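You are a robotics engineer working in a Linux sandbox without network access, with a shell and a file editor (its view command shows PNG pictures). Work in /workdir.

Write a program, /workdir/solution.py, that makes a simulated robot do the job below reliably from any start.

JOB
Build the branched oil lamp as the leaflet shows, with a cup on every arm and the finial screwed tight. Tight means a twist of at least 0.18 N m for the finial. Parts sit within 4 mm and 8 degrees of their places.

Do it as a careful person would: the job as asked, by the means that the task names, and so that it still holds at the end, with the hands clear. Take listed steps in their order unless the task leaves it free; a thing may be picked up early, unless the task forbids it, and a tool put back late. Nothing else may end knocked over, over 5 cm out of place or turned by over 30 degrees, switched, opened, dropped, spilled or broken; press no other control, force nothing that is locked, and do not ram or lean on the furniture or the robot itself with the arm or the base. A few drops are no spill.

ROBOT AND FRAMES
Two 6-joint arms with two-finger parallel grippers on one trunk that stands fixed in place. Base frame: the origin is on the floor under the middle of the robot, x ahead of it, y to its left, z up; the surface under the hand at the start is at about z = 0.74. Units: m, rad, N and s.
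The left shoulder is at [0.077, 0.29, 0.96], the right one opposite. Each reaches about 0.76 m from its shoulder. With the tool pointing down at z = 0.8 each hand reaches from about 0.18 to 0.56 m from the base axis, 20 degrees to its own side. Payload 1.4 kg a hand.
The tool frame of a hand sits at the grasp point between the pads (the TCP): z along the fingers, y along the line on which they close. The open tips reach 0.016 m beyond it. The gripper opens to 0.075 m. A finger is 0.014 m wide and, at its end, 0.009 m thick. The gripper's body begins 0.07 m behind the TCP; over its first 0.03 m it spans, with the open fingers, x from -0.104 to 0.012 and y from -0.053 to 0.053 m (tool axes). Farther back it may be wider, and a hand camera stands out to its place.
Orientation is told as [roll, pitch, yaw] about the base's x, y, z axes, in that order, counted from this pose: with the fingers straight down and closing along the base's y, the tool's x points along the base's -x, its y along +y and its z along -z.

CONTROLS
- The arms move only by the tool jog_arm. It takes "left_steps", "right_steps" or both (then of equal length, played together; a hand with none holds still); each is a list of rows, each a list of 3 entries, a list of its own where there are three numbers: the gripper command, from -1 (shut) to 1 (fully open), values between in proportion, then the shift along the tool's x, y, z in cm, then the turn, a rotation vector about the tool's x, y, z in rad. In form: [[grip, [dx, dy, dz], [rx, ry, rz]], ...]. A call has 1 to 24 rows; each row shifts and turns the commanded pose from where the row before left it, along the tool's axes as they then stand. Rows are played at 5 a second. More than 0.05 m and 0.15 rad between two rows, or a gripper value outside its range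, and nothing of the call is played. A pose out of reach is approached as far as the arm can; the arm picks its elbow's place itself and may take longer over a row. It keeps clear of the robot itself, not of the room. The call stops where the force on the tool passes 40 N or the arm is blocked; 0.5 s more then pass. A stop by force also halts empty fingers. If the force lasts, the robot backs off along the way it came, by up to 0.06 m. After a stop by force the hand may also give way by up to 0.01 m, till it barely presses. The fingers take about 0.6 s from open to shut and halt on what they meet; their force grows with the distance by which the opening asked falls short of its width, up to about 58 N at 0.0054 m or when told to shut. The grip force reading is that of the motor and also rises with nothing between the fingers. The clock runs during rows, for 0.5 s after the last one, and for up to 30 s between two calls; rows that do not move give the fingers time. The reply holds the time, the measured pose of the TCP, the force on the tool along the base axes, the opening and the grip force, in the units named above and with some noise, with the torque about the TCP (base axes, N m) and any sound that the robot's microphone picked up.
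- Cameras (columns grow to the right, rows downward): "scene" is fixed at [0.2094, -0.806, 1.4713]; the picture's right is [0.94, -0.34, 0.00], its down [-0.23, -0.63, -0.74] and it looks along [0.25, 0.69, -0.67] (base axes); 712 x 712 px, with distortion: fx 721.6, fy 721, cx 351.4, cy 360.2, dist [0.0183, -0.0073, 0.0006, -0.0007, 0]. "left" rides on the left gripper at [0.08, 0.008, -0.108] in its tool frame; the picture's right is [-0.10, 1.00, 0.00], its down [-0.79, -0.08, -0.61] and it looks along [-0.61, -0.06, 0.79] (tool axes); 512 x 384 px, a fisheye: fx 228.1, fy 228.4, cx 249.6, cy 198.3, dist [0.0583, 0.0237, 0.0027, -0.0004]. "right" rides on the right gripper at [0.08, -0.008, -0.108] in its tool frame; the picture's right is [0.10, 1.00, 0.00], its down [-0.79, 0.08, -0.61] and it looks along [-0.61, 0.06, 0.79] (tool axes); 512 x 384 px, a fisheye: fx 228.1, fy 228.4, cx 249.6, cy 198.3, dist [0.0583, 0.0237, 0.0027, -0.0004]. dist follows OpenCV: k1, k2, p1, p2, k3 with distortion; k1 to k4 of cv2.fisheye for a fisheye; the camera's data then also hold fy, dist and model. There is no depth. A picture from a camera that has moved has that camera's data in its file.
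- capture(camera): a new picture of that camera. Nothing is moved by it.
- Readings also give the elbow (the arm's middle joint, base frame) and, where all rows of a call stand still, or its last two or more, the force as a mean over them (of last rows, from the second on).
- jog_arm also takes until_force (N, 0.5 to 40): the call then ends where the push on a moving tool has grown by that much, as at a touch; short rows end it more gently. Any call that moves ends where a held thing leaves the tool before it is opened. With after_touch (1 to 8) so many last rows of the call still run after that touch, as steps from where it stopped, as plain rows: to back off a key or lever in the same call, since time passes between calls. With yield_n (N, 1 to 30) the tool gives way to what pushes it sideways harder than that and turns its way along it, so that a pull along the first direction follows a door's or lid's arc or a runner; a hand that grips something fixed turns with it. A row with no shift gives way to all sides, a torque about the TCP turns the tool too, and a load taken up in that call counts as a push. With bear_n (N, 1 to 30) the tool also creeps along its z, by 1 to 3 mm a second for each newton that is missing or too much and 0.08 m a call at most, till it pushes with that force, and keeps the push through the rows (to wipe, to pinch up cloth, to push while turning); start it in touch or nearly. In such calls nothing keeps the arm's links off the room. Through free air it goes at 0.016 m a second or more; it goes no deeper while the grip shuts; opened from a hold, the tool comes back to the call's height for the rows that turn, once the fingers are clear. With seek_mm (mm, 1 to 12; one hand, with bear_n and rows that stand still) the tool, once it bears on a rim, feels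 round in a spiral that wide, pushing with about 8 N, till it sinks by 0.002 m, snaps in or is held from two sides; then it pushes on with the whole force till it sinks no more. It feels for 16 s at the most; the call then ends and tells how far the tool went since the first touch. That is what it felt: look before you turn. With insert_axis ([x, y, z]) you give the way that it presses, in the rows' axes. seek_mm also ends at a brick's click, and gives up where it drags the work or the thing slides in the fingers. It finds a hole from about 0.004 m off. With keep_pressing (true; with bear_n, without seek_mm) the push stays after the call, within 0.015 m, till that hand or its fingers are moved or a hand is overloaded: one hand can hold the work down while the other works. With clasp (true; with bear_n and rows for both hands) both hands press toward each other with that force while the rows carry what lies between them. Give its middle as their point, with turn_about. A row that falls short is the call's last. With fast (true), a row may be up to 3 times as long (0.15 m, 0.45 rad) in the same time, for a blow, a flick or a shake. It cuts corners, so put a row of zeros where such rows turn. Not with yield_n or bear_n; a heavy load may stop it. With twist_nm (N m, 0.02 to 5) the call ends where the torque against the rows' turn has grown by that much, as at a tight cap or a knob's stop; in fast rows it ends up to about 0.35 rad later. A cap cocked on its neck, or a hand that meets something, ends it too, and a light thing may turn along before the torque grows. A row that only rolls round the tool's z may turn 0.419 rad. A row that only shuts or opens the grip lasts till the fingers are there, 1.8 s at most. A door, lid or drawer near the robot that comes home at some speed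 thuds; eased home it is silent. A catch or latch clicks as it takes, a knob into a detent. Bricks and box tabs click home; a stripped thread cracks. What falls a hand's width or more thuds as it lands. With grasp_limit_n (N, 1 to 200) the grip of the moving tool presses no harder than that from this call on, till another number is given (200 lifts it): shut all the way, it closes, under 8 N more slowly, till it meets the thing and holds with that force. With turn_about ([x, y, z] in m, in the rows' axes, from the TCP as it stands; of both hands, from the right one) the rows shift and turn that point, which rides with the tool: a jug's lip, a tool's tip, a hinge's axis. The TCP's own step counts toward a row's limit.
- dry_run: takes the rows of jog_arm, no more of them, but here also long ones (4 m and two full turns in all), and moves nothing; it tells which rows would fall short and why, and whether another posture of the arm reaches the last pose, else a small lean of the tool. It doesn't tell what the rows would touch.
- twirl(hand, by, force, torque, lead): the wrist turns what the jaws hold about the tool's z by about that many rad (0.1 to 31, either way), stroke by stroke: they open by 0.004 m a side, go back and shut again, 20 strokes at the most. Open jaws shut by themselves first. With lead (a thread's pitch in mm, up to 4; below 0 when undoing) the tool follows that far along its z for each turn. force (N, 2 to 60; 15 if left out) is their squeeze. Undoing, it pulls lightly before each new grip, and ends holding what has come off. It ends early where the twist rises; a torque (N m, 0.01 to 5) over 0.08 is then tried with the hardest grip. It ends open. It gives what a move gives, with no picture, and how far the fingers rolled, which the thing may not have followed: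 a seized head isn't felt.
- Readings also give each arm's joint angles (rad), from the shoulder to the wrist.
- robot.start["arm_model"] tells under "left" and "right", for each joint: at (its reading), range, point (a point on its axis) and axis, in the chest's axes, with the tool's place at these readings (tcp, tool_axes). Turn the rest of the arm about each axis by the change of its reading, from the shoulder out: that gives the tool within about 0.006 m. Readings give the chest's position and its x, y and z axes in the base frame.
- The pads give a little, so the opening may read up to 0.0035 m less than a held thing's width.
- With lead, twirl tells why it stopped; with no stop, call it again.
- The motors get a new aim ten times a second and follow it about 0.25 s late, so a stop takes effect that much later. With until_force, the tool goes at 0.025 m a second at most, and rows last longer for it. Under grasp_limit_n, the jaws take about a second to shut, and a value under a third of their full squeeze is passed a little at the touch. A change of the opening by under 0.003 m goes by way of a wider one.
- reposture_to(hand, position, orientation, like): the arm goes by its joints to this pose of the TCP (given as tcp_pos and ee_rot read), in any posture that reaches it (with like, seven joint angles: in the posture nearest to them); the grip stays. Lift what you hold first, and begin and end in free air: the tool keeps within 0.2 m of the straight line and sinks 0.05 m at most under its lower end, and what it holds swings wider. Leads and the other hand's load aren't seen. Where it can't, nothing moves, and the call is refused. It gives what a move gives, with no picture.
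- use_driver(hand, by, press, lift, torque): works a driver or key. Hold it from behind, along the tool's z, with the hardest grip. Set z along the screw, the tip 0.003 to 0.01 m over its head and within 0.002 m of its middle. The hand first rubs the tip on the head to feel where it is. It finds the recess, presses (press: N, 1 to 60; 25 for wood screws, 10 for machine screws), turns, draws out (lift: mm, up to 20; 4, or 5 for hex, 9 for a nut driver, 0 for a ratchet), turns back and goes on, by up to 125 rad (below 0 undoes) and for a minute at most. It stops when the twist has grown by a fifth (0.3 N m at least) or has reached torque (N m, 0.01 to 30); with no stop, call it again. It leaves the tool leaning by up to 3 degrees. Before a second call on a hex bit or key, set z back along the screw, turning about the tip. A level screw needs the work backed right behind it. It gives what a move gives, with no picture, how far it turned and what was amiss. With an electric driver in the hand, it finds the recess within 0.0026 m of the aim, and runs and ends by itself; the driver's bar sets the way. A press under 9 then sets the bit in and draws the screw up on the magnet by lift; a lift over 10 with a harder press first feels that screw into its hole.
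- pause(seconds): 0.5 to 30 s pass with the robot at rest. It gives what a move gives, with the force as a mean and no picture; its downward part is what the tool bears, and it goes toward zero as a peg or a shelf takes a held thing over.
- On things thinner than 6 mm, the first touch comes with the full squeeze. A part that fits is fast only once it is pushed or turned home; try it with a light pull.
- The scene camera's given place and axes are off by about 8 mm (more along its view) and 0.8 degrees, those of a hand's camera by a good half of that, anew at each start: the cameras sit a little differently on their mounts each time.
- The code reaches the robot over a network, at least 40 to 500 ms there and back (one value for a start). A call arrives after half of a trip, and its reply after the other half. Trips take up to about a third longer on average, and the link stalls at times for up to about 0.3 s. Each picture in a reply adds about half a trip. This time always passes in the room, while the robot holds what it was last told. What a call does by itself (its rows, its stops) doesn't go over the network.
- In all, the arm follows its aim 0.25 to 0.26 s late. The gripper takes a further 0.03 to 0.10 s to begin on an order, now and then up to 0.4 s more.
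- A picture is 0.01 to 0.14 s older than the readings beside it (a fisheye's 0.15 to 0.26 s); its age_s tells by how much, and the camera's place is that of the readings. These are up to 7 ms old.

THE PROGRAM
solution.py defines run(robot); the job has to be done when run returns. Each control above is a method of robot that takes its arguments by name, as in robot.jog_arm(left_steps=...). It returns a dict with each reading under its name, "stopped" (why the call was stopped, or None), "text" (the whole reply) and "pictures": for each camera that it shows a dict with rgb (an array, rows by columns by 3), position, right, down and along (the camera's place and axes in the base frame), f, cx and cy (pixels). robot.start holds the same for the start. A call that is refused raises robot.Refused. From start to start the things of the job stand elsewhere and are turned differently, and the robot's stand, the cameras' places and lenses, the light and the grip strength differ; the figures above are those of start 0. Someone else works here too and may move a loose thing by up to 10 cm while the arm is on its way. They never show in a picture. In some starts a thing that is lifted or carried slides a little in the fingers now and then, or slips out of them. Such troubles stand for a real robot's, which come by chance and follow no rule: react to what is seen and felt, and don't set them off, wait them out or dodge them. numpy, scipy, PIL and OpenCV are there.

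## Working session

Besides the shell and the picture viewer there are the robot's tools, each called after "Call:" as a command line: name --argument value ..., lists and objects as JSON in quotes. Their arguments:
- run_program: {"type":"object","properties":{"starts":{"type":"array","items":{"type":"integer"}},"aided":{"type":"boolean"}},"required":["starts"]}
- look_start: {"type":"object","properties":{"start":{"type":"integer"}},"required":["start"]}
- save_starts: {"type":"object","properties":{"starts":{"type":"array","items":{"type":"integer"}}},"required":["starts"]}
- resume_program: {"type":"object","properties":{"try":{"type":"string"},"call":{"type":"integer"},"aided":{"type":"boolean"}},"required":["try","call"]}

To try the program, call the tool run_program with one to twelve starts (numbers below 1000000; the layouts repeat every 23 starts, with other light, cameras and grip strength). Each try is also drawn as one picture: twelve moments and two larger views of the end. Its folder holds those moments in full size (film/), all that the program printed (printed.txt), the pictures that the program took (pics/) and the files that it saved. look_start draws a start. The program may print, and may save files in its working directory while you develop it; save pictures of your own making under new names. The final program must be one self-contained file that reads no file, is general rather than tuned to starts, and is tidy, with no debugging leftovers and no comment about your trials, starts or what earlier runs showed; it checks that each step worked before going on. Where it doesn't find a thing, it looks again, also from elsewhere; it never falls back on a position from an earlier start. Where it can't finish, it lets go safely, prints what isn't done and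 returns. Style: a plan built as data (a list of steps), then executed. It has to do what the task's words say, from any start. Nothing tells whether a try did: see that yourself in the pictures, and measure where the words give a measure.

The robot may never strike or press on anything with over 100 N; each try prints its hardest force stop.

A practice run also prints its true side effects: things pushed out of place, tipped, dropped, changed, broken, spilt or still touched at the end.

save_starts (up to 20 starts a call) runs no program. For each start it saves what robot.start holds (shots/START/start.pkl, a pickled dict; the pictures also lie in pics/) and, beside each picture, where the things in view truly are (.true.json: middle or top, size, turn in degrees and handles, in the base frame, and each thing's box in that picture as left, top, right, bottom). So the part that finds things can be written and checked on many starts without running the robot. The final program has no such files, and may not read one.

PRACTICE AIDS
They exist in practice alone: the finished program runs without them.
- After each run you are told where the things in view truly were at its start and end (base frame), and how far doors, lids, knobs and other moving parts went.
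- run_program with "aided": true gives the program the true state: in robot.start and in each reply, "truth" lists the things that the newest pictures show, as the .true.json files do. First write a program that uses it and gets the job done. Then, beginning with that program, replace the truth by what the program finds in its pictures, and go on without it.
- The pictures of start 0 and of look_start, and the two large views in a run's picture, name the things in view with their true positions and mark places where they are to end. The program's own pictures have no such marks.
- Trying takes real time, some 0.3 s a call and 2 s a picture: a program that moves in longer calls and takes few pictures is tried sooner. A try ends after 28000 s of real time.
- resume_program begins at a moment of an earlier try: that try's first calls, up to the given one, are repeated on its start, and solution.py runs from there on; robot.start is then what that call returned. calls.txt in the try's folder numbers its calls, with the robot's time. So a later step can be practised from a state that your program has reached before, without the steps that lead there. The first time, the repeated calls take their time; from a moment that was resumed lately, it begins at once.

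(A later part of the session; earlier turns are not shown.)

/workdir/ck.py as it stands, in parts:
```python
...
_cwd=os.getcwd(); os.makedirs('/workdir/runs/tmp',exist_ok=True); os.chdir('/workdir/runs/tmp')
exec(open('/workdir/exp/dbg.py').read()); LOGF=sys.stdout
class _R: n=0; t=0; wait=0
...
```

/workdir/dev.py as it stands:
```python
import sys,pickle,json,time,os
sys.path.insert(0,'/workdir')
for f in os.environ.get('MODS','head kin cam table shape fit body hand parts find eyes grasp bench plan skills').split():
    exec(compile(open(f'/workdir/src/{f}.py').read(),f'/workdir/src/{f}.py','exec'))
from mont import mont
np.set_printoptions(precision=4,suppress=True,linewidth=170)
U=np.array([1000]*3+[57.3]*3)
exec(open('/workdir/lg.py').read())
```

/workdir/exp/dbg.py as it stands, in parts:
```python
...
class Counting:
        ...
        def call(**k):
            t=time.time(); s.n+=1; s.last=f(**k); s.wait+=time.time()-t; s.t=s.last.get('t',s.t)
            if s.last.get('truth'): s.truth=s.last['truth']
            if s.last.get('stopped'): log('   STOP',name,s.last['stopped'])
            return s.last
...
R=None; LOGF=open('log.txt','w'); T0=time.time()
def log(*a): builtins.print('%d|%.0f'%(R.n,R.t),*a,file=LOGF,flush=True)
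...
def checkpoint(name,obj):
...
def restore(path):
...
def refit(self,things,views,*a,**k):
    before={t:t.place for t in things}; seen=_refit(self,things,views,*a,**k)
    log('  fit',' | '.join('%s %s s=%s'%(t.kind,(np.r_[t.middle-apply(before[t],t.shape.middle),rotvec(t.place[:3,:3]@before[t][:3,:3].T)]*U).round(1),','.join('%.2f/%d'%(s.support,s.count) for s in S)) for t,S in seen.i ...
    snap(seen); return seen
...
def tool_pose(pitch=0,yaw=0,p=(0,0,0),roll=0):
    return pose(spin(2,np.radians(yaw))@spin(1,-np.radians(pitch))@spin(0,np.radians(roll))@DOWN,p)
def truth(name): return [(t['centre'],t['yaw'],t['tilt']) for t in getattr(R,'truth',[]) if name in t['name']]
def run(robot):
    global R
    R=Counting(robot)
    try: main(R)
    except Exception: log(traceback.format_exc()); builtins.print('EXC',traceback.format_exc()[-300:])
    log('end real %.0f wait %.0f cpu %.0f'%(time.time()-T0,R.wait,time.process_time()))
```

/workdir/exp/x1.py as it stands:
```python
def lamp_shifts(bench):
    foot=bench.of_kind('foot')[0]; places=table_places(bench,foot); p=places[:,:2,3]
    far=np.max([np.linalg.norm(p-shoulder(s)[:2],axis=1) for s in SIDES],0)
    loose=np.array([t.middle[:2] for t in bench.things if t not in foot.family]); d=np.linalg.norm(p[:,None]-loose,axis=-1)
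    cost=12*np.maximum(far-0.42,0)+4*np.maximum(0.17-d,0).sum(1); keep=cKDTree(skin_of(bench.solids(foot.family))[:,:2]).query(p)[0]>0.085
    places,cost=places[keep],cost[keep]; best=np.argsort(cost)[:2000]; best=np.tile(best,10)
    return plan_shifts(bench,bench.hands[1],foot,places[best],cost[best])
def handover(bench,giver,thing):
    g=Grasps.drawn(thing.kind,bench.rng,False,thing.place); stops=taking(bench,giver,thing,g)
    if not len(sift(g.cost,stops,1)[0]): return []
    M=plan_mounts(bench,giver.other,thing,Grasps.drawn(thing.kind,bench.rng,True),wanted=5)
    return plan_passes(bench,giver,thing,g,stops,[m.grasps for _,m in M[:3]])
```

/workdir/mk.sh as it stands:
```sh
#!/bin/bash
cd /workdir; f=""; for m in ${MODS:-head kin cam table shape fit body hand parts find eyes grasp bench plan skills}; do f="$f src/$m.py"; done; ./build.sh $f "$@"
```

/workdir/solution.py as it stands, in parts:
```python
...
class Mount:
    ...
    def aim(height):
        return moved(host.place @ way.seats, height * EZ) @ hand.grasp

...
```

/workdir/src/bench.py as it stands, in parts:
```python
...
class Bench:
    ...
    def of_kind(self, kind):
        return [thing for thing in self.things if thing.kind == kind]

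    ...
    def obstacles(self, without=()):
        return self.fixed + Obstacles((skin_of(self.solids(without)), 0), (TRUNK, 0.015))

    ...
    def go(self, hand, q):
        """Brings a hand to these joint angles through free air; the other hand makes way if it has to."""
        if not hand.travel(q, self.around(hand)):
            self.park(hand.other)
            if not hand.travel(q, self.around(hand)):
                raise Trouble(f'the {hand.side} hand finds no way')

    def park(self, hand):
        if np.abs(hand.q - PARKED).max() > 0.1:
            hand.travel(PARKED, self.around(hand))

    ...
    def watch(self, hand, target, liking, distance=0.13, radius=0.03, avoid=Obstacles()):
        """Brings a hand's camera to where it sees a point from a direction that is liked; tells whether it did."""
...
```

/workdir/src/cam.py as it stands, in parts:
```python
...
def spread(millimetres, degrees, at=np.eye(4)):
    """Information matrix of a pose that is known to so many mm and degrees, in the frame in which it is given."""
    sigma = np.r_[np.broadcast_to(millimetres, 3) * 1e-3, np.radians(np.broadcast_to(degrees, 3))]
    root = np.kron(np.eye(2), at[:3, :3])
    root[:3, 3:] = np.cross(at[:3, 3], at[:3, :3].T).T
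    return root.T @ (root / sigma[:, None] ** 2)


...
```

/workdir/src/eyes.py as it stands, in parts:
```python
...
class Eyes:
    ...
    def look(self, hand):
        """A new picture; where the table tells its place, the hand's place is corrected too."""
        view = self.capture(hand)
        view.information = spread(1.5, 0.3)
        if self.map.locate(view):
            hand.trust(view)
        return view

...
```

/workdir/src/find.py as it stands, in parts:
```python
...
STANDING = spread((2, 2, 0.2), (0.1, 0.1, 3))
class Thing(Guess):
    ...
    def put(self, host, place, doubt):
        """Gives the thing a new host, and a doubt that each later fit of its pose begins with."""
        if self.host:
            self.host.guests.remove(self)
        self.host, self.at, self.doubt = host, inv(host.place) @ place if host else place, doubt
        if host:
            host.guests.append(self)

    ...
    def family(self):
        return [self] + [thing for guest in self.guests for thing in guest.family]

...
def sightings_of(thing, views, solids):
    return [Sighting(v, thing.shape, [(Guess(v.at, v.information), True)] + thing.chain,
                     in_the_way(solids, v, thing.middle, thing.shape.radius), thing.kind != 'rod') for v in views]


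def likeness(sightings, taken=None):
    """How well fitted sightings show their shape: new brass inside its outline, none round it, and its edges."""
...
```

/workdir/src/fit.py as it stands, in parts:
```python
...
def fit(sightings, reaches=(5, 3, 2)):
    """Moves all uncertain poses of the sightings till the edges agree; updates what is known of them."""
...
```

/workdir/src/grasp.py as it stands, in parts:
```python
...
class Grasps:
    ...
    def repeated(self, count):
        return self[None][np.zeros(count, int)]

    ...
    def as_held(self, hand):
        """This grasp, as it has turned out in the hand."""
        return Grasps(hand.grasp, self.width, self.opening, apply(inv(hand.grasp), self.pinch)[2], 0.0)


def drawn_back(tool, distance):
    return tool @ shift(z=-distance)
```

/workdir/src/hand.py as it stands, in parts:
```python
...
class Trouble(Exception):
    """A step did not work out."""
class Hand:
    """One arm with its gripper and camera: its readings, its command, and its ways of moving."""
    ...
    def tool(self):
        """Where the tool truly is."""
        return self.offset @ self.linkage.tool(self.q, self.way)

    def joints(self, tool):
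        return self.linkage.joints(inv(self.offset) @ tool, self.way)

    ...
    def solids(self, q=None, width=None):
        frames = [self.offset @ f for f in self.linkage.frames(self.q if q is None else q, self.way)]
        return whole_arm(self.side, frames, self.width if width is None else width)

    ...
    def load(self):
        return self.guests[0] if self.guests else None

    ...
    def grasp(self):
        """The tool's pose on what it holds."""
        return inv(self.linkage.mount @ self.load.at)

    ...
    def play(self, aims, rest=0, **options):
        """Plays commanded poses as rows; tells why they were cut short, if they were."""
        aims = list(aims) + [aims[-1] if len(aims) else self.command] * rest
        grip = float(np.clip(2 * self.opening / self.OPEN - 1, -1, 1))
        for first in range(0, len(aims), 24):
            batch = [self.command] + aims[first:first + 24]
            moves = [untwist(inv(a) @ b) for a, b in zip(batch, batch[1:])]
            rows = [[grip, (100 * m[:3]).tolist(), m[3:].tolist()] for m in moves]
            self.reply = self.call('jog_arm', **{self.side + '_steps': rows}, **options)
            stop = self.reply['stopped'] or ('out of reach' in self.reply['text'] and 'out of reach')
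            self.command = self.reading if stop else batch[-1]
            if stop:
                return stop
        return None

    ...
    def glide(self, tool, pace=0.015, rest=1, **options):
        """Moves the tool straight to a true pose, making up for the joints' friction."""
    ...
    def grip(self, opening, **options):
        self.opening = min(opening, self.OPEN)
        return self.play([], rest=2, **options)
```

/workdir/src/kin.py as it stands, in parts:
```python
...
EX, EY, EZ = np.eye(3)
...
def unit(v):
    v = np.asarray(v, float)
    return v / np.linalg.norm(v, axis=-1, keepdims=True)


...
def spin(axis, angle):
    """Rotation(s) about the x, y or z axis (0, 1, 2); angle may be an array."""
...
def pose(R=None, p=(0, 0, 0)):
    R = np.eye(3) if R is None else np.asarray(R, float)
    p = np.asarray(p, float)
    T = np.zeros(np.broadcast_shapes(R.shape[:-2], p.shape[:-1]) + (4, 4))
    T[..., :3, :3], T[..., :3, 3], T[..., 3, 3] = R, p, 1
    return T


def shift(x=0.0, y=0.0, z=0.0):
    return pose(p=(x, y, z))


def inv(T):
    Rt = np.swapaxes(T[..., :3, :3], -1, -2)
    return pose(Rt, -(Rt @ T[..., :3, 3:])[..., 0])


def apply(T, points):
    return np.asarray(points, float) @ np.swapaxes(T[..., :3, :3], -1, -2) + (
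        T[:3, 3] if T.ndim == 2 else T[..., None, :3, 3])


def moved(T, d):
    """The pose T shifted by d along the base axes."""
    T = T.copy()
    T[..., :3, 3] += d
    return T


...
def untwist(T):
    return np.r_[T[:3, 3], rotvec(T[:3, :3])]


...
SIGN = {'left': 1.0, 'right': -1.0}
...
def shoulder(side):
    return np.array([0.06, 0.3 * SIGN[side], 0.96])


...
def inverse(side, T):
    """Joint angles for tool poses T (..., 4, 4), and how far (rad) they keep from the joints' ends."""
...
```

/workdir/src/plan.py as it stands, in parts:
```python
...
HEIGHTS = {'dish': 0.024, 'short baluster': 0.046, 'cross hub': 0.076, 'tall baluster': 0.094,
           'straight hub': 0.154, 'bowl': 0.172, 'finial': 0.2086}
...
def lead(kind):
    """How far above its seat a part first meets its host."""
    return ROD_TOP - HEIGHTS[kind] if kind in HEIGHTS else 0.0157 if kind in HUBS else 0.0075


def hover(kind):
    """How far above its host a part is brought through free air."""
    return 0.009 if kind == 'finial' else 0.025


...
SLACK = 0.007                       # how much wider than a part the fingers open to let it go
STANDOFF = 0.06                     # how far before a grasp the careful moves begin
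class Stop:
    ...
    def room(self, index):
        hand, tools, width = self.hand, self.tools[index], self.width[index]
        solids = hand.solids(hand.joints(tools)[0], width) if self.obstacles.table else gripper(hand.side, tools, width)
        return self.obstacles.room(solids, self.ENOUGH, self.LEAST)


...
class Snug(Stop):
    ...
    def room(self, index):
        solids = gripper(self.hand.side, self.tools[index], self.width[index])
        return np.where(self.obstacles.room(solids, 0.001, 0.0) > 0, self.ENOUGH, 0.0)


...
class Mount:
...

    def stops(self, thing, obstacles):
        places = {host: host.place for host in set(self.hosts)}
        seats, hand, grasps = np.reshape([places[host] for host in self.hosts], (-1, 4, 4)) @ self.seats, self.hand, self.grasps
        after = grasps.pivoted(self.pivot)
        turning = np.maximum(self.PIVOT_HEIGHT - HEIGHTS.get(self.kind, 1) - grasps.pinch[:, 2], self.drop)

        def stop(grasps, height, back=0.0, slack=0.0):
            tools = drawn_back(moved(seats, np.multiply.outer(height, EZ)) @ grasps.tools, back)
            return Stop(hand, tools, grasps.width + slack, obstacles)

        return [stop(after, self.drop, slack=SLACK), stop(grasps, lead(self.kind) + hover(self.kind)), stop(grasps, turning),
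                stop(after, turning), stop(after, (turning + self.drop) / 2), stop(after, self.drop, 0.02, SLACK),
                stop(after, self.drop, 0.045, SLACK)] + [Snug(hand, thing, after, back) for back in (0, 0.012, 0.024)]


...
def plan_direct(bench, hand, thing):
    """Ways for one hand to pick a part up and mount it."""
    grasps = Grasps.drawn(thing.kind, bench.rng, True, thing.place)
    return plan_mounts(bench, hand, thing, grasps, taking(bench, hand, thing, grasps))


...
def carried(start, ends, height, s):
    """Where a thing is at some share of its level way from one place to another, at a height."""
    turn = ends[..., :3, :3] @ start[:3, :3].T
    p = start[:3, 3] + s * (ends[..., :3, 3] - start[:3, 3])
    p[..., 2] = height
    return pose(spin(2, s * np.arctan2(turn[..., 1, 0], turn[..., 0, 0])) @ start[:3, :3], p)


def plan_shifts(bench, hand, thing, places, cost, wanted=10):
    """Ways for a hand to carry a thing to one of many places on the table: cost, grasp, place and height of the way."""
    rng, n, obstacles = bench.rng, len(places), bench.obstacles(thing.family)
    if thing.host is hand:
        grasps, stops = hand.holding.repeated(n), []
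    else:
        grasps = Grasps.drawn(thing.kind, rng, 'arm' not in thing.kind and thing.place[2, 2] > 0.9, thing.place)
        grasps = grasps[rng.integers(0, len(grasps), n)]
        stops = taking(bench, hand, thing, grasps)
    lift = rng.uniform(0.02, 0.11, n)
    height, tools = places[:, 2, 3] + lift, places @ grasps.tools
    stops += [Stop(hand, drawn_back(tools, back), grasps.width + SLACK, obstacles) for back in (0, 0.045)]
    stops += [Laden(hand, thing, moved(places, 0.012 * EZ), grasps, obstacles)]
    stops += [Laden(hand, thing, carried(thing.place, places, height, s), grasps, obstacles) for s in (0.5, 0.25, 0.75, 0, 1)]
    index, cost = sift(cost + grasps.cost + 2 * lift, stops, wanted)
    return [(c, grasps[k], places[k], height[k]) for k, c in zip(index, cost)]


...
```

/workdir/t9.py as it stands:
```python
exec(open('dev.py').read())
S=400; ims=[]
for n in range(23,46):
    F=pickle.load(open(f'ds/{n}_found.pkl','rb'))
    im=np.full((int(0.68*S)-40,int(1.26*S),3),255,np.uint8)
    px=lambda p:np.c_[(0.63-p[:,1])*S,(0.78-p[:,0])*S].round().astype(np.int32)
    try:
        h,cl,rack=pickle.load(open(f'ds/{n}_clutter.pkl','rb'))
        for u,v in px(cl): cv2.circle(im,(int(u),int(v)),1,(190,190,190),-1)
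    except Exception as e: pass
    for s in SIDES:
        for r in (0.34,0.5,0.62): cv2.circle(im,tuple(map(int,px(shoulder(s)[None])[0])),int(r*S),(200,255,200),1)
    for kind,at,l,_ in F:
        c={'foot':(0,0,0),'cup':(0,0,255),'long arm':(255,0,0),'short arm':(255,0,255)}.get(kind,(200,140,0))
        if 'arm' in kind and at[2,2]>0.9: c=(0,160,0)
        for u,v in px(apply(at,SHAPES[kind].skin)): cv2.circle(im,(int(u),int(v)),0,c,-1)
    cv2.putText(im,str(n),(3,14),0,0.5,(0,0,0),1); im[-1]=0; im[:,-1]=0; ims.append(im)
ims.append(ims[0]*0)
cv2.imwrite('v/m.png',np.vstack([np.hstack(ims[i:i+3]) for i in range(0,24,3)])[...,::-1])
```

View /workdir/v/m.png

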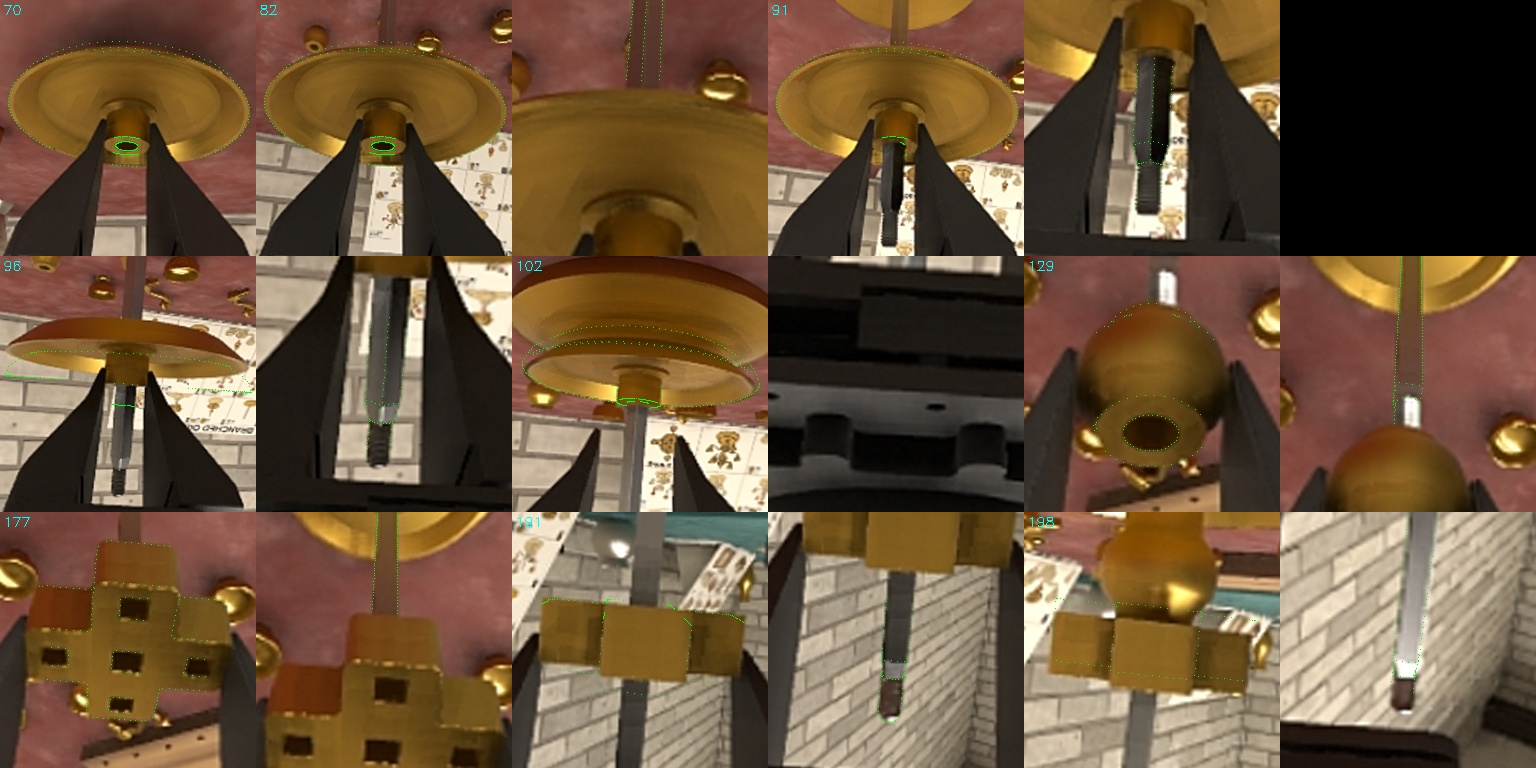

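```bash
cd /workdir; export OMP_NUM_THREADS=1; sed -i 's/for kind,at,l,_ in F:/for kind,at,*_ in F:/' t9.py; python3 t9.py
```

```text
(no output)
```

View /workdir/v/m.png

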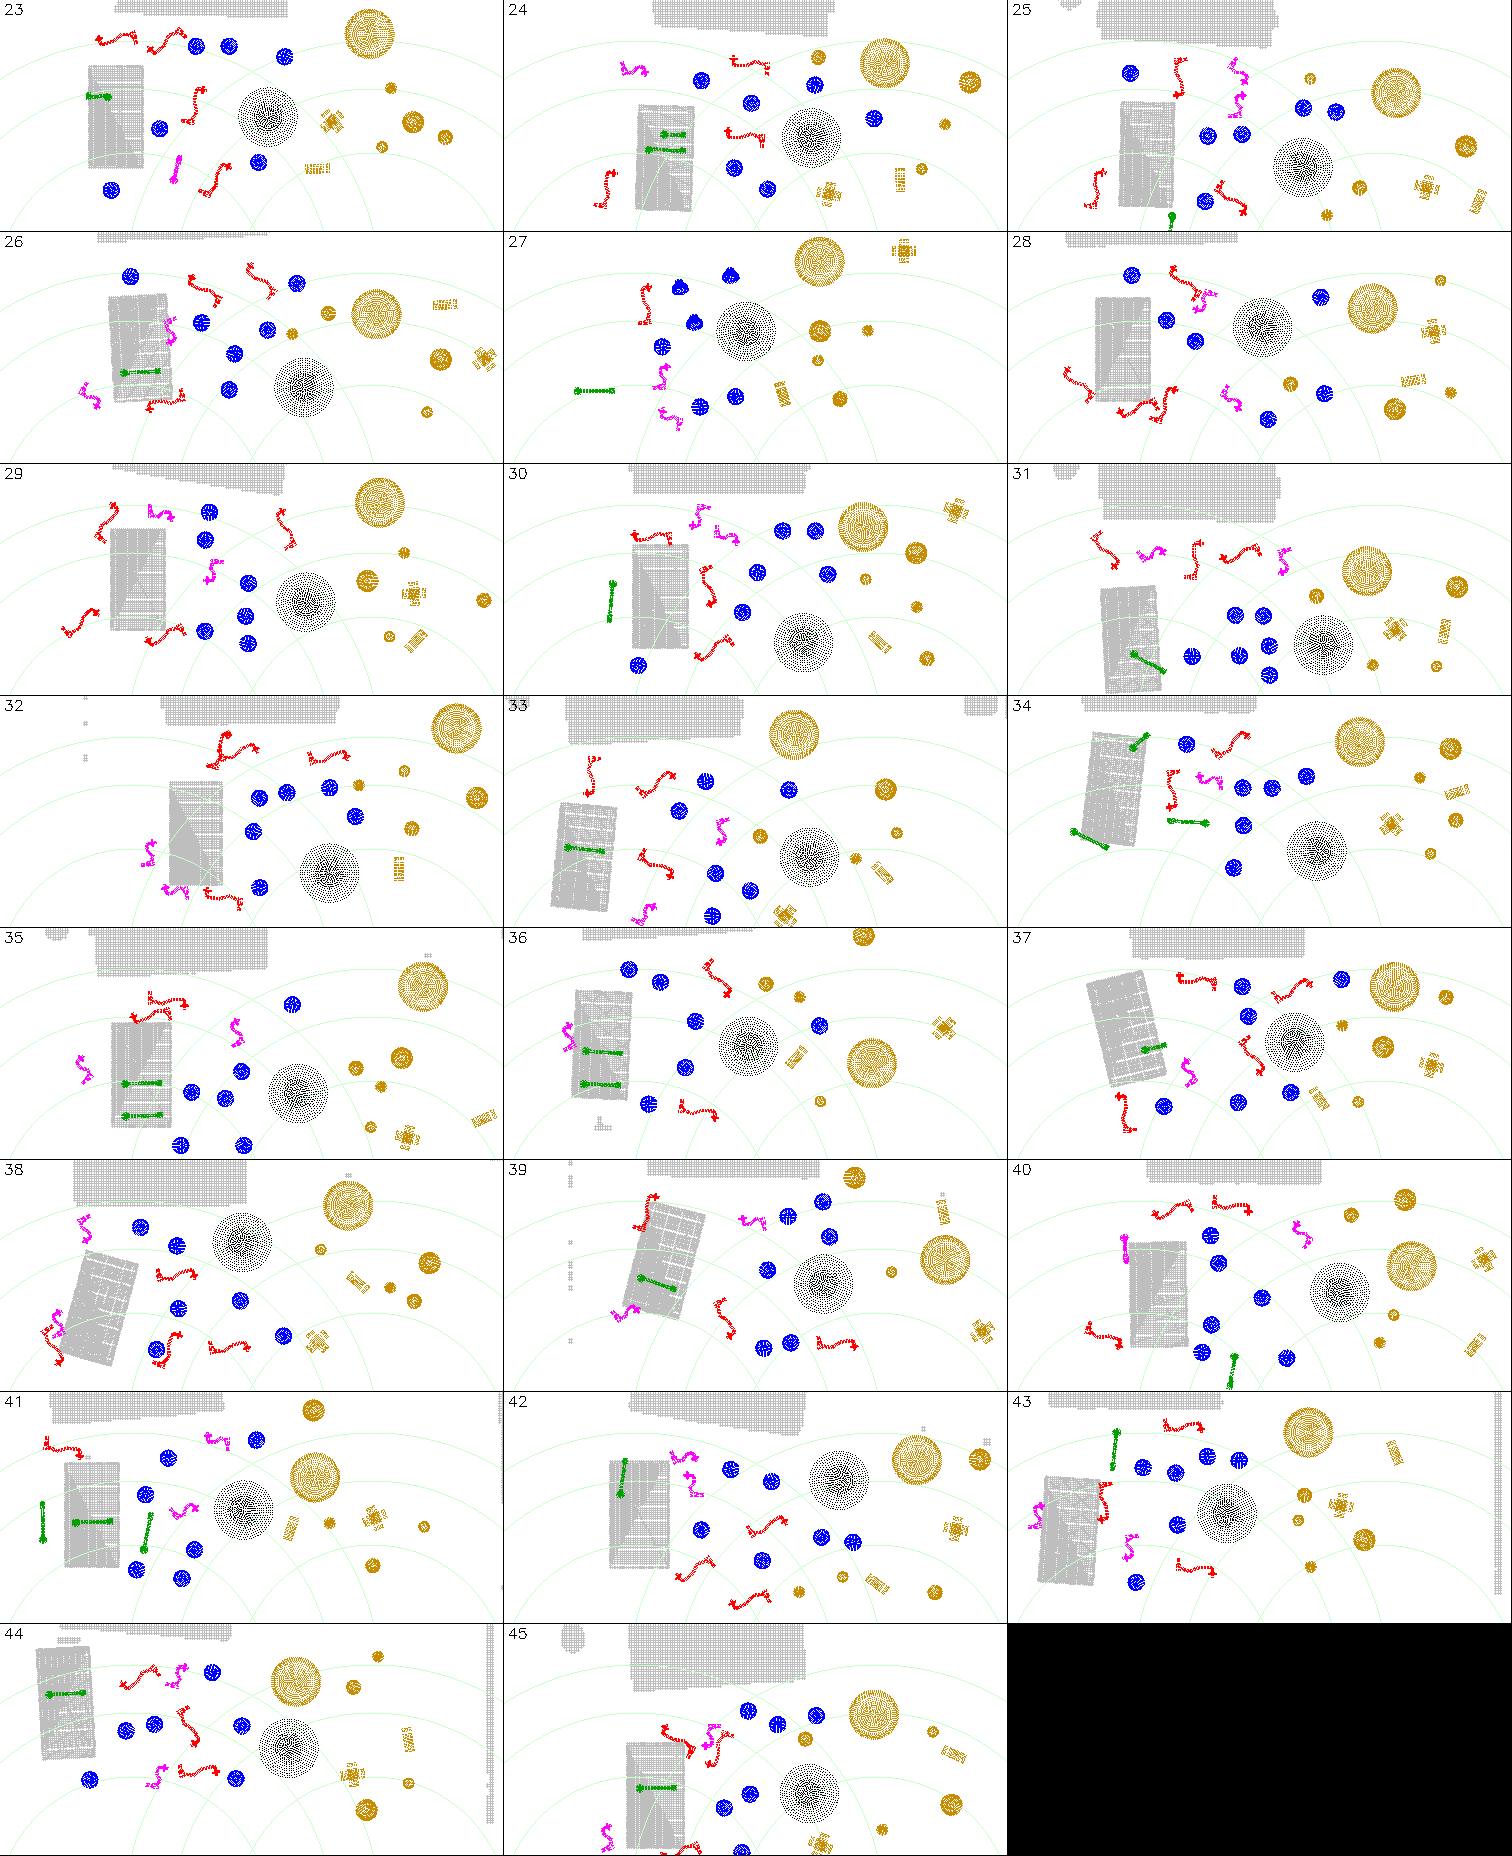

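```bash
cd /workdir
python3 - <<'E'
import re
p='src/hand.py'; s=open(p).read()
s=s.replace("self.command = self.reading if stop else batch[-1]","self.command = self.reading if stop or 'bear_n' in options else batch[-1]")
open(p,'w').write(s)
p='src/plan.py'; s=open(p).read()
s=s.replace("grasps, stops = hand.holding.repeated(n), []","grasps, stops = hand.hold.as_held(hand).repeated(n), []")
s=s.replace("self.obstacles.room(solids, 0.001, 0.0) > 0,","self.obstacles.room(solids, 0.001, -0.0005) > -0.0005,")
open(p,'w').write(s)
E
cat > src/skills.py <<'E'


# ---------------------------------------------------------------- taking and mounting parts

FIRM, LIGHT = 25, 12                # grip forces
SEATED = spread((0.5, 0.5, 1), (1.5, 1.5, 3))


def find_rod(bench):
    """Looks at the rod from three sides to learn which way its faces stand."""
    foot, rod = bench.of_kind('foot')[0].family[:2]
    top, views = apply(rod.place, 0.175 * EZ), []
    hand = min(bench.hands, key=lambda hand: np.linalg.norm(shoulder(hand.side) - top))
    toward = unit((shoulder(hand.side) - top) * (1, 1, 0))
    for angle in (-0.6, 0.0, 0.6):
        liked = unit(spin(2, angle) @ toward + 0.4 * EZ)
        if bench.watch(hand, top, lambda directions: 6 * directions @ liked, 0.11):
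            views.append(bench.eyes.look(hand))
    tries, start = [], foot.at
    for yaw in np.radians(np.arange(0, 90, 15)):
        foot.at, rod.at = start @ pose(spin(2, yaw)), np.eye(4)
        foot.information, rod.information = spread((2, 2, 0.2), (0.1, 0.1, 10)), rod.doubt
        sightings = sightings_of(rod, views, bench.solids([rod]))
        fit(sightings)
        tries.append((sum(s.support for s in sightings), foot.at, rod.at))
    _, foot.at, rod.at = max(tries, key=lambda entry: entry[0])


def in_hand(hand, thing, place):
    thing.put(hand, place, spread((2, 0.7, 2), (1, 4, 1), inv(hand.tool) @ place))


def take_hold(hand, thing, grasp, force=FIRM):
    """Shuts the fingers, and makes the thing the hand's own."""
    pinch = apply(inv(hand.tool) @ thing.place, grasp.pinch)
    place = moved(thing.place, -pinch[1] * hand.tool[:3, 1])
    hand.grip(0.0, grasp_limit_n=force)
    if not -0.005 < hand.width - grasp.width < 0.003:
        raise Trouble(f'the fingers did not close on the {thing.kind} as they should')
    hand.hold = grasp
    in_hand(hand, thing, place)


def reach_for(bench, hand, thing, grasp, others=()):
    """Brings the open fingers round a thing, by what the hand's camera shows."""
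    hand.grip(grasp.opening)
    bench.go(hand, hand.joints(drawn_back(thing.place @ grasp.tools, STANDOFF))[0])
    for back in (0.022, 0.0):
        bench.refit(thing.family, [bench.eyes.look(hand), *others])
        hand.settle(drawn_back(thing.place @ grasp.tools, back))
    bench.refit(thing.family, [bench.eyes.look(hand), *others])


def pick(bench, hand, thing, grasp):
    reach_for(bench, hand, thing, grasp)
    take_hold(hand, thing, grasp)
    hand.glide(moved(hand.tool, 0.04 * EZ))
    bench.refit([thing], [bench.eyes.look(hand)], (8, 5, 3, 2))


def let_go(hand, host, place, doubt):
    thing = hand.load
    hand.grip(hand.hold.width + SLACK)
    thing.put(host, place, doubt)
    hand.glide(drawn_back(hand.tool, 0.045))


def carry(bench, hand, thing, grasp, place, height):
    """Takes a thing to another place on the table, by a level way."""
    reach_for(bench, hand, thing, grasp)
    take_hold(hand, thing, grasp, 200 if thing.kind == 'foot' else FIRM)
    start = thing.place
    hand.settle(carried(start, start, height, 0) @ hand.grasp, 0.003)
    log('F', hand.call('pause', seconds=1)['text'])
    bench.refit(thing.family, [bench.eyes.look(hand)], (8, 5, 3, 2))
    for s in (0.5, 1):
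        hand.glide(carried(start, place, height, s) @ hand.grasp)
    bench.refit(thing.family, [bench.eyes.look(hand)], (8, 5, 3, 2))
    hand.settle(moved(place, 0.005 * EZ) @ hand.grasp, 0.002)
    hand.glide(moved(place, -0.004 * EZ) @ hand.grasp, 0.004)
    let_go(hand, None, place, STANDING)
    bench.refit(thing.family, [bench.eyes.look(hand)], (8, 5, 3, 2))


def hand_over(bench, giver, take, place):
    taker, thing = giver.other, giver.load
    bench.go(giver, giver.joints(place @ giver.grasp)[0])
    bench.refit([thing], [bench.eyes.look(giver)], (8, 5, 3, 2))
    reach_for(bench, taker, thing, take, [giver.view])
    take_hold(taker, thing, take)
    giver.grip(giver.hold.width + SLACK)
    giver.glide(drawn_back(giver.tool, 0.05))
    bench.refit([thing], [bench.eyes.look(hand) for hand in bench.hands], (8, 5, 3, 2))
    bench.park(giver)


def line_up(bench, way):
    """Brings a held part just over its seat, by what the hand's camera shows."""
    hand, host, thing, top = way.hand, way.hosts, way.hand.load, lead(way.kind)
    bench.go(hand, hand.joints(way.aim(top + hover(thing.kind)))[0])
    for height in (0.008, 0.003, 0.003, 0.003, None):
        bench.refit([thing, host], [bench.eyes.look(hand)])
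        off = untwist(inv(host.place @ way.seats) @ thing.place)
        log('  off', off * U - [0, 0, top * 1000, 0, 0, 0])
        if height is None or off[2] < top + 0.006 and np.hypot(*off[:2]) < 0.0007:
            break
        hand.settle(way.aim(top + height), 0.0005)


def feel_in(hand, force=10, seek=4):
    axis = hand.tool[:3, :3].T @ -EZ
    return hand.play([], rest=2, bear_n=force, seek_mm=seek, insert_axis=axis.tolist())
E
python3 - <<'E'
p='/workdir/src/plan.py'; s=open(p).read()
s=s.replace('''    def stops(self, thing, obstacles):
        places''','''    def aim(self, height):
        """The tool's pose with the held part at a height over its seat."""
        return moved(self.hosts.place @ self.seats, height * EZ) @ self.hand.grasp

    def stops(self, thing, obstacles):
        places''')
open(p,'w').write(s)
p='/workdir/exp/dbg.py'; s=open(p).read()
s=s.replace("def run(robot):","""MOVES=[]
_play=Hand.play
def play(self,aims,rest=0,**o):
    q0,c0=self.q,inverse(self.side,self.command)[0]; r=_play(self,aims,rest,**o)
    MOVES.append(dict(n=R.n,side=self.side,c0=c0,q0=q0,c=inverse(self.side,self.command)[0],q=self.q,way=self.way,rows=len(aims),rest=rest,o=o,stop=r,load=self.load and self.load.kind,F=self.force))
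    if 'bear_n' in o: log('   bear',self.reply['text'][:400].replace('\\n',' '))
    return r
Hand.play=play
_settle=Hand.settle; _lb=Hand.learn_bias; SET=[]
def settle(self,tool,*a,**k):
    SET[:]=[tool]; r=_settle(self,tool,*a,**k); log('   settle',*SET[1:],r or ''); SET[:]=[]; return r
def lb(self):
    _lb(self)
    if SET: SET.append(((self.tool[:3,3]-SET[0][:3,3])*1e3).round(1))
Hand.settle,Hand.learn_bias=settle,lb
def run(robot):""")
s=s.replace("    log('end real","    pickle.dump(MOVES,open('moves.pkl','wb'))\n    log('end real")
s=s.replace("'%s %s s=%s'%(t.kind,","'%s %s l=%.2f s=%s'%(t.kind,").replace(".round(1),','.join('%.2f/%d'",".round(1),likeness(S),','.join('%.2f/%d'")
open(p,'w').write(s)
E
cat > exp/e8.py <<'E'
def best_direct(bench,things):
    W=[(c,w,t) for t in things for h in bench.hands for c,w in plan_direct(bench,h,t)[:1]]
    c,w,t=min(W,key=lambda w:w[0]); log(t.kind,w.hand.side,'cost %.2f'%c,'drop',w.drop,'pivot',np.degrees(w.pivot),'tilt',np.degrees(np.arccos(-w.grasps.tools[2,2])),'depth',w.grasps.depth); return w,t
def insert(bench,way,seek):
    hand,thing=way.hand,way.hand.load
    line_up(bench,way); checkpoint('%s_over%d'%(way.kind.replace(' ','_'),R.n),(bench,way))
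    if seek: feel_in(hand)
    else: log('glide',hand.glide(way.aim(-0.001),0.004,until_force=10))
    log(' at',(hand.tool[:3,3]-way.aim(0)[:3,3])*1e3,'F',hand.force)
    bench.refit([thing,way.hosts],[bench.eyes.look(hand)]); log('  off',untwist(inv(way.hosts.place@way.seats)@thing.place)*U)
    let_go(hand,way.hosts,way.hosts.place@way.seats,SEATED)
    bench.refit([thing,way.hosts],[bench.eyes.look(hand)]); log('seated',untwist(inv(way.seats)@thing.at)*U,truth('foot'))
    checkpoint('%s%d'%(way.kind.replace(' ','_'),R.n),(bench,))
def main(robot):
    bench,=restore('/workdir/runs/012_start26/ck_cross_hub.pkl'); foot=bench.of_kind('foot')[0]
    for t in foot.family[2:]: t.at=shift(z=HEIGHTS[t.kind])@pose(spin(2,np.arctan2(t.at[1,0],t.at[0,0])))
    c,g,p,z=lamp_shifts(bench)[0]; log('shift',p[:3,3],z)
    carry(bench,bench.hands[1],foot,g,p,z); log(truth('foot')); bench.park(bench.hands[1]); checkpoint('shift',(bench,))
    way,thing=best_direct(bench,[t for t in bench.of_kind('long arm') if t.at[2,2]>0.9])
    pick(bench,way.hand,thing,way.grasps); log('held w',way.hand.width,'slid',untwist(inv(way.grasps.tools)@way.hand.grasp)*U)
    insert(bench,way,True)
    way,thing=best_direct(bench,bench.of_kind('cup')); hand=way.hand
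    pick(bench,hand,thing,way.grasps); log('held w',hand.width,'slid',untwist(inv(way.grasps.tools)@hand.grasp)*U)
    bench.go(hand,hand.joints(tool_pose(60,-50*SIGN[hand.side],(0.45,0.08*SIGN[hand.side],0.98)))[0]); bench.refit([thing],[bench.eyes.look(hand)])
    if bench.watch(hand.other,thing.place[:3,3],lambda d:-5*d@thing.place[:3,2],0.1): bench.refit([thing],[hand.view,bench.eyes.look(hand.other)])
    bench.park(hand.other)
    insert(bench,way,False)
E
./mk.sh exp/dbg.py exp/x1.py exp/e8.py
```

```text
(no output)
```

Call:
resume_program --try "012_start26" --call 198 --aided true

```text
start 26: the program ran to its end; ended at 432 s after 124 calls; force stops 0; side effects: none; picture: runs/013_start26/film.png
truly, at the start (base frame, m): lamp foot middle [0.395, -0.114, 0.849], turned 152.0 degrees; drip dish middle [0.586, -0.287, 0.751], turned 76.0 degrees; short baluster middle [0.583, -0.167, 0.755], turned 65.0 degrees; cross hub middle [0.485, -0.563, 0.749], turned 38.0 degrees; long lamp arm middle [0.349, 0.231, 0.747], turned 101.0 degrees; oil cup middle [0.536, -0.017, 0.754], turned -11.0 degrees; long lamp arm middle [0.418, 0.295, 0.769], turned 96.0 degrees; oil cup middle [0.383, 0.072, 0.754], turned 163.0 degrees; long lamp arm middle [0.628, 0.147, 0.747], turned 64.0 degrees; oil cup middle [0.655, -0.086, 0.754], turned 14.0 degrees; long lamp arm middle [0.659, 0.008, 0.748], turned 55.0 degrees; oil cup middle [0.473, 0.062, 0.754], turned -150.0 degrees; tall baluster middle [0.347, -0.424, 0.77], turned -124.0 degrees; straight hub middle [0.617, -0.458, 0.749], turned 96.0 degrees; short lamp arm middle [0.353, 0.414, 0.747], turned -115.0 degrees; oil cup middle [0.654, 0.329, 0.754], turned 111.0 degrees
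truly, at the end (base frame, m): lamp foot middle [0.346, -0.043, 0.849], turned -109.0 degrees; drip dish middle [0.346, -0.044, 0.775], turned -137.0 degrees; short baluster middle [0.347, -0.044, 0.801], turned -155.0 degrees; cross hub middle [0.485, -0.563, 0.749], turned 38.0 degrees; long lamp arm middle [0.349, 0.231, 0.747], turned 101.0 degrees; oil cup middle [0.536, -0.017, 0.754], turned -11.0 degrees; long lamp arm middle [0.371, 0.038, 0.776], turned 73.0 degrees; oil cup middle [0.382, 0.069, 0.755], turned 165.0 degrees; long lamp arm middle [0.628, 0.147, 0.747], turned 64.0 degrees; oil cup middle [0.655, -0.086, 0.754], turned 14.0 degrees; long lamp arm middle [0.659, 0.008, 0.748], turned 55.0 degrees; oil cup middle [0.473, 0.062, 0.754], turned -150.0 degrees; tall baluster middle [0.347, -0.424, 0.77], turned -124.0 degrees; straight hub middle [0.617, -0.458, 0.749], turned 96.0 degrees; short lamp arm middle [0.353, 0.414, 0.747], turned -115.0 degrees; oil cup middle [0.654, 0.329, 0.754], turned 111.0 degrees
```

```bash
cd /workdir; cut -c1-330 runs/013_start26/log.txt
```

```text
198|0 shift [ 0.34 -0.05  0.74] 0.7767458214990239
202|270   fit foot [-0.2 -0.4 -0.   0.  -0.   0.4] l=0.66 s=1.00/55 | rod [-0.3 -0.5 -0.   0.  -0.1  0.4] l=-0.10 s=0.57/165 | dish [-0.2 -0.6  0.1 -0.2  0.1  0.4] l=0.54 s=0.75/79 | short baluster [-0.3 -0.5 -0.1  0.  -0.1  0.5] l=0.15 s=0.64/9 | cross hub [-0.2 -0.3  0.  -0.1  0.   1.3] l=0.04 s=0.15/185 loc [1]
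206|276    settle [-0.6  0.2  1.4] [-0.4 -0.5 -0.9] [1.4 0.5 2.6] [ 0.2 -0.3 -2.6] 
207|276   fit foot [ 0.6 -0.3 -0.1 -0.  -0.  -1.7] l=0.48 s=1.00/85 | rod [ 0.5 -0.3 -0.1 -0.1 -0.  -1.7] l=-0.05 s=0.73/167 | dish [ 0.7 -0.7 -0.5 -0.   0.5 -3.8] l=0.51 s=0.85/114 | short baluster [ 0.5 -0.3 -0.2 -0.  -0.  -1.7] l=0.11 s=0.53/12 | cross hub [ 0.4 -0.3 -0.3 -0.1 -0.  -0.2] l=0.12 s=0.21/191 loc [1]
211|280    settle [-1.6 -0.6  0.7] [2.3 1.4 0.2] [ 0.7  0.2 -0.3] [-1.6 -1.1 -0.5] 
212|280   fit foot [ 0.1  0.1 -0.1 -0.  -0.  -1. ] l=0.48 s=1.00/80 | rod [ 0.   0.2 -0.2 -0.1 -0.  -1. ] l=-0.04 s=0.71/164 | dish [ 0.3 -0.2 -0.6 -0.   0.2 -2.8] l=0.51 s=0.88/109 | short baluster [-0.   0.  -0.3  0.  -0.1 -1. ] l=0.11 s=0.63/13 | cross hub [ 0.1 -0.1  0.1  0.2 -0.1 -1.4] l=0.11 s=0.20/184 loc [1]
217|286    settle [  0.4   1.2 -31.5] [-10.8  -4.1 -20.1] [-9.4 -3.9  3.9] [-5.  -1.7 -0.4] 
218|288 F t: 288.1
left_tcp_pos: [0.2422, 0.5145, 1.0448]
left_ee_rot: [0.0, -0.436, 0.869]
left_contact_force: [-0.3, 0.3, 0.1]
left_mean force: [0.26, 0.04, 0.03]
left_torque: [0.01, -0.01, 0.04]
left_width: 0.0748
left_finger_force: 0.1
left_joint angles: [-0.866, -0.171, 0.0, 1.737, 1.14, 1.571, 0.002]
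left_elbow: [0.0418, 0.2821, 1.2218]
right_tcp_pos: [0.3862, -0.1037, 0.9796]
right_ee_rot: [0.08, -0.391, -0.494]
right_contact_force: [-1.5, -0.9, -23.7]
right_mean force: [-1.73, -1.22, -23.76]
right_torque: [0.3, -0.28, -0.07]
right_width: 0.0077
right_finger_force: 52.1
right_joint angles: [0.578, 0.253, 0.0, 1.536, 1.084, 1.871, 1.014]
right_elbow: [0.1313, -0.2516, 1.2154]
chest position: [0.0004, -0.0001, 0.9601]
chest axes: [[1.0, 0.0, -0.0003], [0.0, 1.0, 0.0001], [0.0003, -0.0001, 1.0]]
219|288   fit foot [ 3.6  0.8 -0.9 -0.  -0.9  0.4] l=0.64 s=0.91/88 | rod [ 2.   1.1 -0.9 -0.1 -0.9  0.4] l=-0.11 s=0.74/75 | dish [ 3.3  0.9 -1.3 -0.3 -0.8  0.4] l=0.51 s=0.83/114 | short baluster [ 2.9  0.9 -0.9 -0.1 -0.8  0.4] l=0.09 s=0.36/12 | cross hub [ 2.6  0.9 -0.8  0.  -0.8  2.1] l=0.12 s=0.17/184 loc [1]
222|294   fit foot [ 2.   1.9 -3.5  0.1 -0.6  0.1] l=0.42 s=0.74/82 | rod [ 0.7  1.8 -3.5  0.1 -0.6  0.1] l=-0.29 s=0.77/74 | dish [ 2.1  1.9 -4.2  0.   0.   0.2] l=0.44 s=0.79/109 | short baluster [ 1.5  1.7 -3.6  0.2 -0.6  0.1] l=0.13 s=0.85/13 | cross hub [ 1.1  2.2 -3.1 -0.3 -0.6  1.3] l=0.10 s=0.23/185 loc [1]
226|298    settle [-0.2 -6.6 -0.1] [-0.1 -2.  -5. ] [-2.  -4.7 -0.7] [ 1.  -0.9  1.5] 
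230|302   fit foot [ 0. -0.  0. -0. -0.  0.] l=0.00 s=0.00/0 | rod [ 0. -0.  0. -0. -0.  0.] l=0.25 s=0.33/13 | dish [ 0. -0.  0. -0. -0.  0.] l=0.00 s=0.00/0 | short baluster [ 0. -0. -0. -0. -0.  0.] l=0.00 s=0.00/0 | cross hub [ 0. -0.  0. -0.  0.  0.] l=0.00 s=0.00/0 loc [1]
230|302 [([0.346, -0.043, 0.849], -109.0, 0)]
231|307 checkpoint shift real 123 wait 31 cpu 4
231|307 long arm left cost 2.81 drop 0.0 pivot -0.0 tilt 14.310910659098775 depth 0.01198886949756401
234|314   fit long arm [ 0.2 -0.1  1.1  1.1  0.4 -0. ] l=0.76 s=0.72/189 loc [1]
238|318    settle [ 1.3  1.  -1. ] [-1.  -1.  -0.8] [ 2.5 -0.4  0.8] [-2.4 -0.2 -0.3] 
239|318   fit long arm [ 0.2  0.4 -0.4  0.2 -0.5 -0.8] l=0.70 s=0.55/144 loc [1]
241|321    settle [ 1.9  1.5 -0.6] [ 0.6 -0.1 -0.1] 
242|321   fit long arm [-0.1 -0.3 -0.8 -1.   1.   0.4] l=0.71 s=0.63/122 loc [1]
245|324   fit long arm [-0.3 -0.   0.3  0.8  0.   0.2] l=0.52 s=0.79/21 loc [1]
245|324 held w 0.0111 slid [ 0.95 -0.17 -0.61  0.49  0.31  1.19]
247|326   fit long arm [-0.1 -0.3 -0.6 -0.5  0.1 -0.1] l=0.43 s=0.80/16 | cross hub [ 0.5 -0.2  0.   0.   0.  -1.5] l=0.04 s=0.09/116 loc [1]
247|326   off [ 1.01  1.42 20.42  0.32  0.08  1.01]
251|331    settle [-0.1  0.2 -2.1] [-0.  -0.6 -2.9] [-0.2 -0.5  1.9] [ 0.5 -0.9  0.5] 
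252|331   fit long arm [ 0.1 -0.  -0.  -0.   0.  -0.1] l=0.41 s=0.70/16 | cross hub [ 0.6 -0.5  0.1  0.1  0.1 -1. ] l=0.03 s=0.08/126 loc [1]
252|331   off [-0.38  0.1   8.4  -0.73  0.22  0.7 ]
256|335    settle [-1.5  0.5 -0.7] [ 1.7 -1.9 -0.5] [-0.2 -0.  -1.7] [ 0.2 -0.2  1.5] 
257|335   fit long arm [-0.1 -0.2 -0.4 -0.3  0.1 -0. ] l=0.40 s=0.69/16 | cross hub [ 0.5 -0.  -0.   0.   0.  -1.3] l=0.04 s=0.07/117 loc [1]
257|335   off [-0.53  0.73  4.17 -0.36  0.41  1.2 ]
261|339    settle [ 1.7 -0.2  2.8] [ 0.9  0.  -0.8] [-0.8  1.  -1.4] [ 1.6 -1.4  1.3] 
262|339   fit long arm [-0.  -0.2 -0.2 -0.2  0.  -0.1] l=0.47 s=1.00/16 | cross hub [ 1.   1.2  0.  -0.   0.  -1.2] l=0.08 s=0.09/108 loc [1]
262|339   off [-2.88 -0.7   4.44 -0.35  0.24  1.04]
266|343    settle [ 0.4 -1.6  4.1] [1.2 0.2 0.7] [ 0.2  0.4 -0.4] [ 1.  -0.3  2. ] 
267|343   fit long arm [-0.1 -0.3 -0.5 -0.4  0.1 -0.1] l=0.47 s=1.00/16 | cross hub [ 0.4  0.2  0.   0.   0.  -2.1] l=0.04 s=0.06/114 loc [1]
267|343   off [-0.17 -0.29  4.75 -0.14  0.41  2.08]
267|343 checkpoint long_arm_over267 real 152 wait 56 cpu 8
268|356    bear t: 356.2 left_tcp_pos: [0.3623, -0.0013, 0.8003] left_ee_rot: [0.078, 0.208, 1.262] left_contact_force: [0.3, -1.3, 3.6] left_mean force: [0.73, -0.62, 2.93] left_torque: [0.14, 0.05, 0.01] left_width: 0.0111 left_finger_force: 24.2 left_joint angles: [0.6, 0.724, 0.0, 1.628, 0.805, 1.349, 1.854] left_elbow: [0.2
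268|356  at [ -4.2    2.84 -52.78] F [ 0.73 -0.62  2.93]
269|356   fit long arm [-0.   0.  -0.2 -0.  -0.  -0. ] l=0.42 s=0.79/16 | cross hub [-0.1 -0.1  0.4 -0.   0.   0.3] l=0.06 s=0.06/109 loc [1]
269|356   off [  1.34   4.67 -52.43  -0.03   0.82   1.61]
272|359   fit long arm [ 0.2  0.6  0.   0.1  0.2 -0.7] l=-0.04 s=0.16/49 | cross hub [-0.3  0.8  0.   0.   0.1  0.4] l=0.06 s=0.14/109 loc [1]
272|359 seated [ 0.01 -0.04  0.04  0.1  -0.03 -1.1 ] [([0.346, -0.043, 0.849], -109.0, 0)]
272|359 checkpoint long_arm272 real 164 wait 67 cpu 8
272|359 cup left cost 0.74 drop 0.0 pivot -0.0 tilt 19.036540316295145 depth 0.0011423495009558167
275|380   fit cup [ 0.4 -0.1 -0.   0.   0.   0.1] l=0.79 s=0.79/104 loc [1]
279|384    settle [0.  0.3 2.4] [-1.1  1.3 -1.6] [2.2 0.3 0.2] [-0.   0.2 -2.4] 
280|384   fit cup [ 0.1  0.1 -0.  -0.   0.   0. ] l=0.79 s=0.77/104 loc [1]
284|389    settle [ 2.2 -0.7  7.2] [-1.8  0.1 -1.2] [ 2.1 -1.5  0.9] [ 0.8 -1.1 -0.4] 
285|389   fit cup [-0.3  0.2 -0.  -0.  -0.  -0.2] l=0.77 s=0.69/106 loc [1]
288|392   fit cup [ 1.4  0.9 -1.   0.4  0.3 -0. ] l=0.83 s=0.80/65 loc [1]
288|392 held w 0.0395 slid [ 0.07 -0.59 -2.    0.31 -0.98 -0.47]
290|395   fit cup [ 2.1 -2.5 -0.2 -0.5 -0.3 -0.1] l=0.78 s=0.75/66 loc [1]
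293|402   fit cup [ 0.5 -0.6 -0.  -0.1  0.  -0.1] l=0.78 s=0.74/66,0.89/1 loc [1, 0]
297|411   fit cup [-1.9  1.4  2.1  0.5  0.3 -0. ] l=0.79 s=0.80/65 | long arm [ 0.  -0.  -0.  -0.1 -0.1 -0.2] l=0.00 s=0.12/191 loc [1]
297|411   off [ 5.55 -1.92 25.61 -0.54 -0.89  0.17]
301|415    settle [-0.4 -0.6 -0.6] [-1.7 -0.2 -1. ] [ 2.8 -2.5  2. ] [-0.9  1.  -1.1] 
302|415   fit cup [-0.3  0.2  0.3  0.1 -0.1 -0. ] l=0.83 s=0.81/65 | long arm [ 0.4 -0.3  0.2  0.1  0.1  0.1] l=-0.04 s=0.13/154 loc [1]
302|415   off [ 1.76 -1.28  7.25 -0.11  0.18 -0.56]
306|419    settle [-1.4  0.7  1.5] [1.7 0.1 0.4] [-0.6  1.5 -0.8] [ 0.3 -1.4 -1.6] 
307|419   fit cup [-0.1  0.  -0.   0.  -0.2 -0. ] l=0.82 s=0.81/66 | long arm [-1.5 -0.6  0.8  0.3 -0.1  1.7] l=-0.04 s=0.12/155 loc [1]
307|419   off [-3.37  1.01  0.24  0.74  0.23 -1.68]
311|423    settle [0.5 1.1 3.5] [ 1.2 -1.7 -0.1] [-3.8  2.5 -4. ] [ 4.1 -3.1  3.5] 
312|423   fit cup [ 0.  -0.  -0.1  0.1 -0.1  0. ] l=0.75 s=0.77/66 | long arm [ 0.4 -0.8  0.6  0.3  0.   0.1] l=-0.04 s=0.11/175 loc [1]
312|423   off [-3.38  3.09  5.9   0.67  0.9  -0.42]
316|428    settle [-1.  -0.   2.2] [-1.   0.6  0.3] [-0.7  1.  -2.2] [ 0.7  0.2 -0.9] 
317|428   fit cup [-0.   0.  -0.1  0.  -0.1  0. ] l=0.80 s=0.79/66 | long arm [-2.3 -0.2  0.8  0.2  0.1  3.4] l=-0.05 s=0.16/156 loc [1]
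317|428   off [-4.69  0.41  0.72 -0.05  0.15 -3.32]
317|428 checkpoint cup_over317 real 216 wait 103 cpu 25
318|429    STOP jog_arm stopped in row 2 (left hand): the force on the tool changed by as much as was asked; the commanded pose now lies on the row's line, as far along as the tool got
318|429 glide stopped in row 2 (left hand): the force on the tool changed by as much as was asked; the commanded pose now lies on the row's line, as far along as the tool got
318|429  at [2.98 0.62 6.31] F [-0.6  1.4 -1.3]
319|429   fit cup [-0.   0.1  0.   0.1 -0.1  0. ] l=0.81 s=0.80/66 | long arm [-1.1  0.8 -0.2 -0.3  0.1  2.1] l=-0.05 s=0.14/156 loc [1]
319|429   off [-5.94  1.77  7.36 -0.29  0.26 -3.86]
322|432   fit cup [ 1.4 -1.1  0.8  0.1 -3.7 -2.7] l=-0.01 s=0.17/76 | long arm [ 1.3 -0.5  0.4  0.1 -2.6 -2.7] l=0.04 s=0.24/117 loc [1]
322|432 seated [ 0.13 -0.01 -0.22  0.15  1.12  0.  ] [([0.346, -0.043, 0.849], -109.0, 0)]
322|432 checkpoint cup322 real 220 wait 106 cpu 26
322|432 end real 220 wait 106 cpu 26
```

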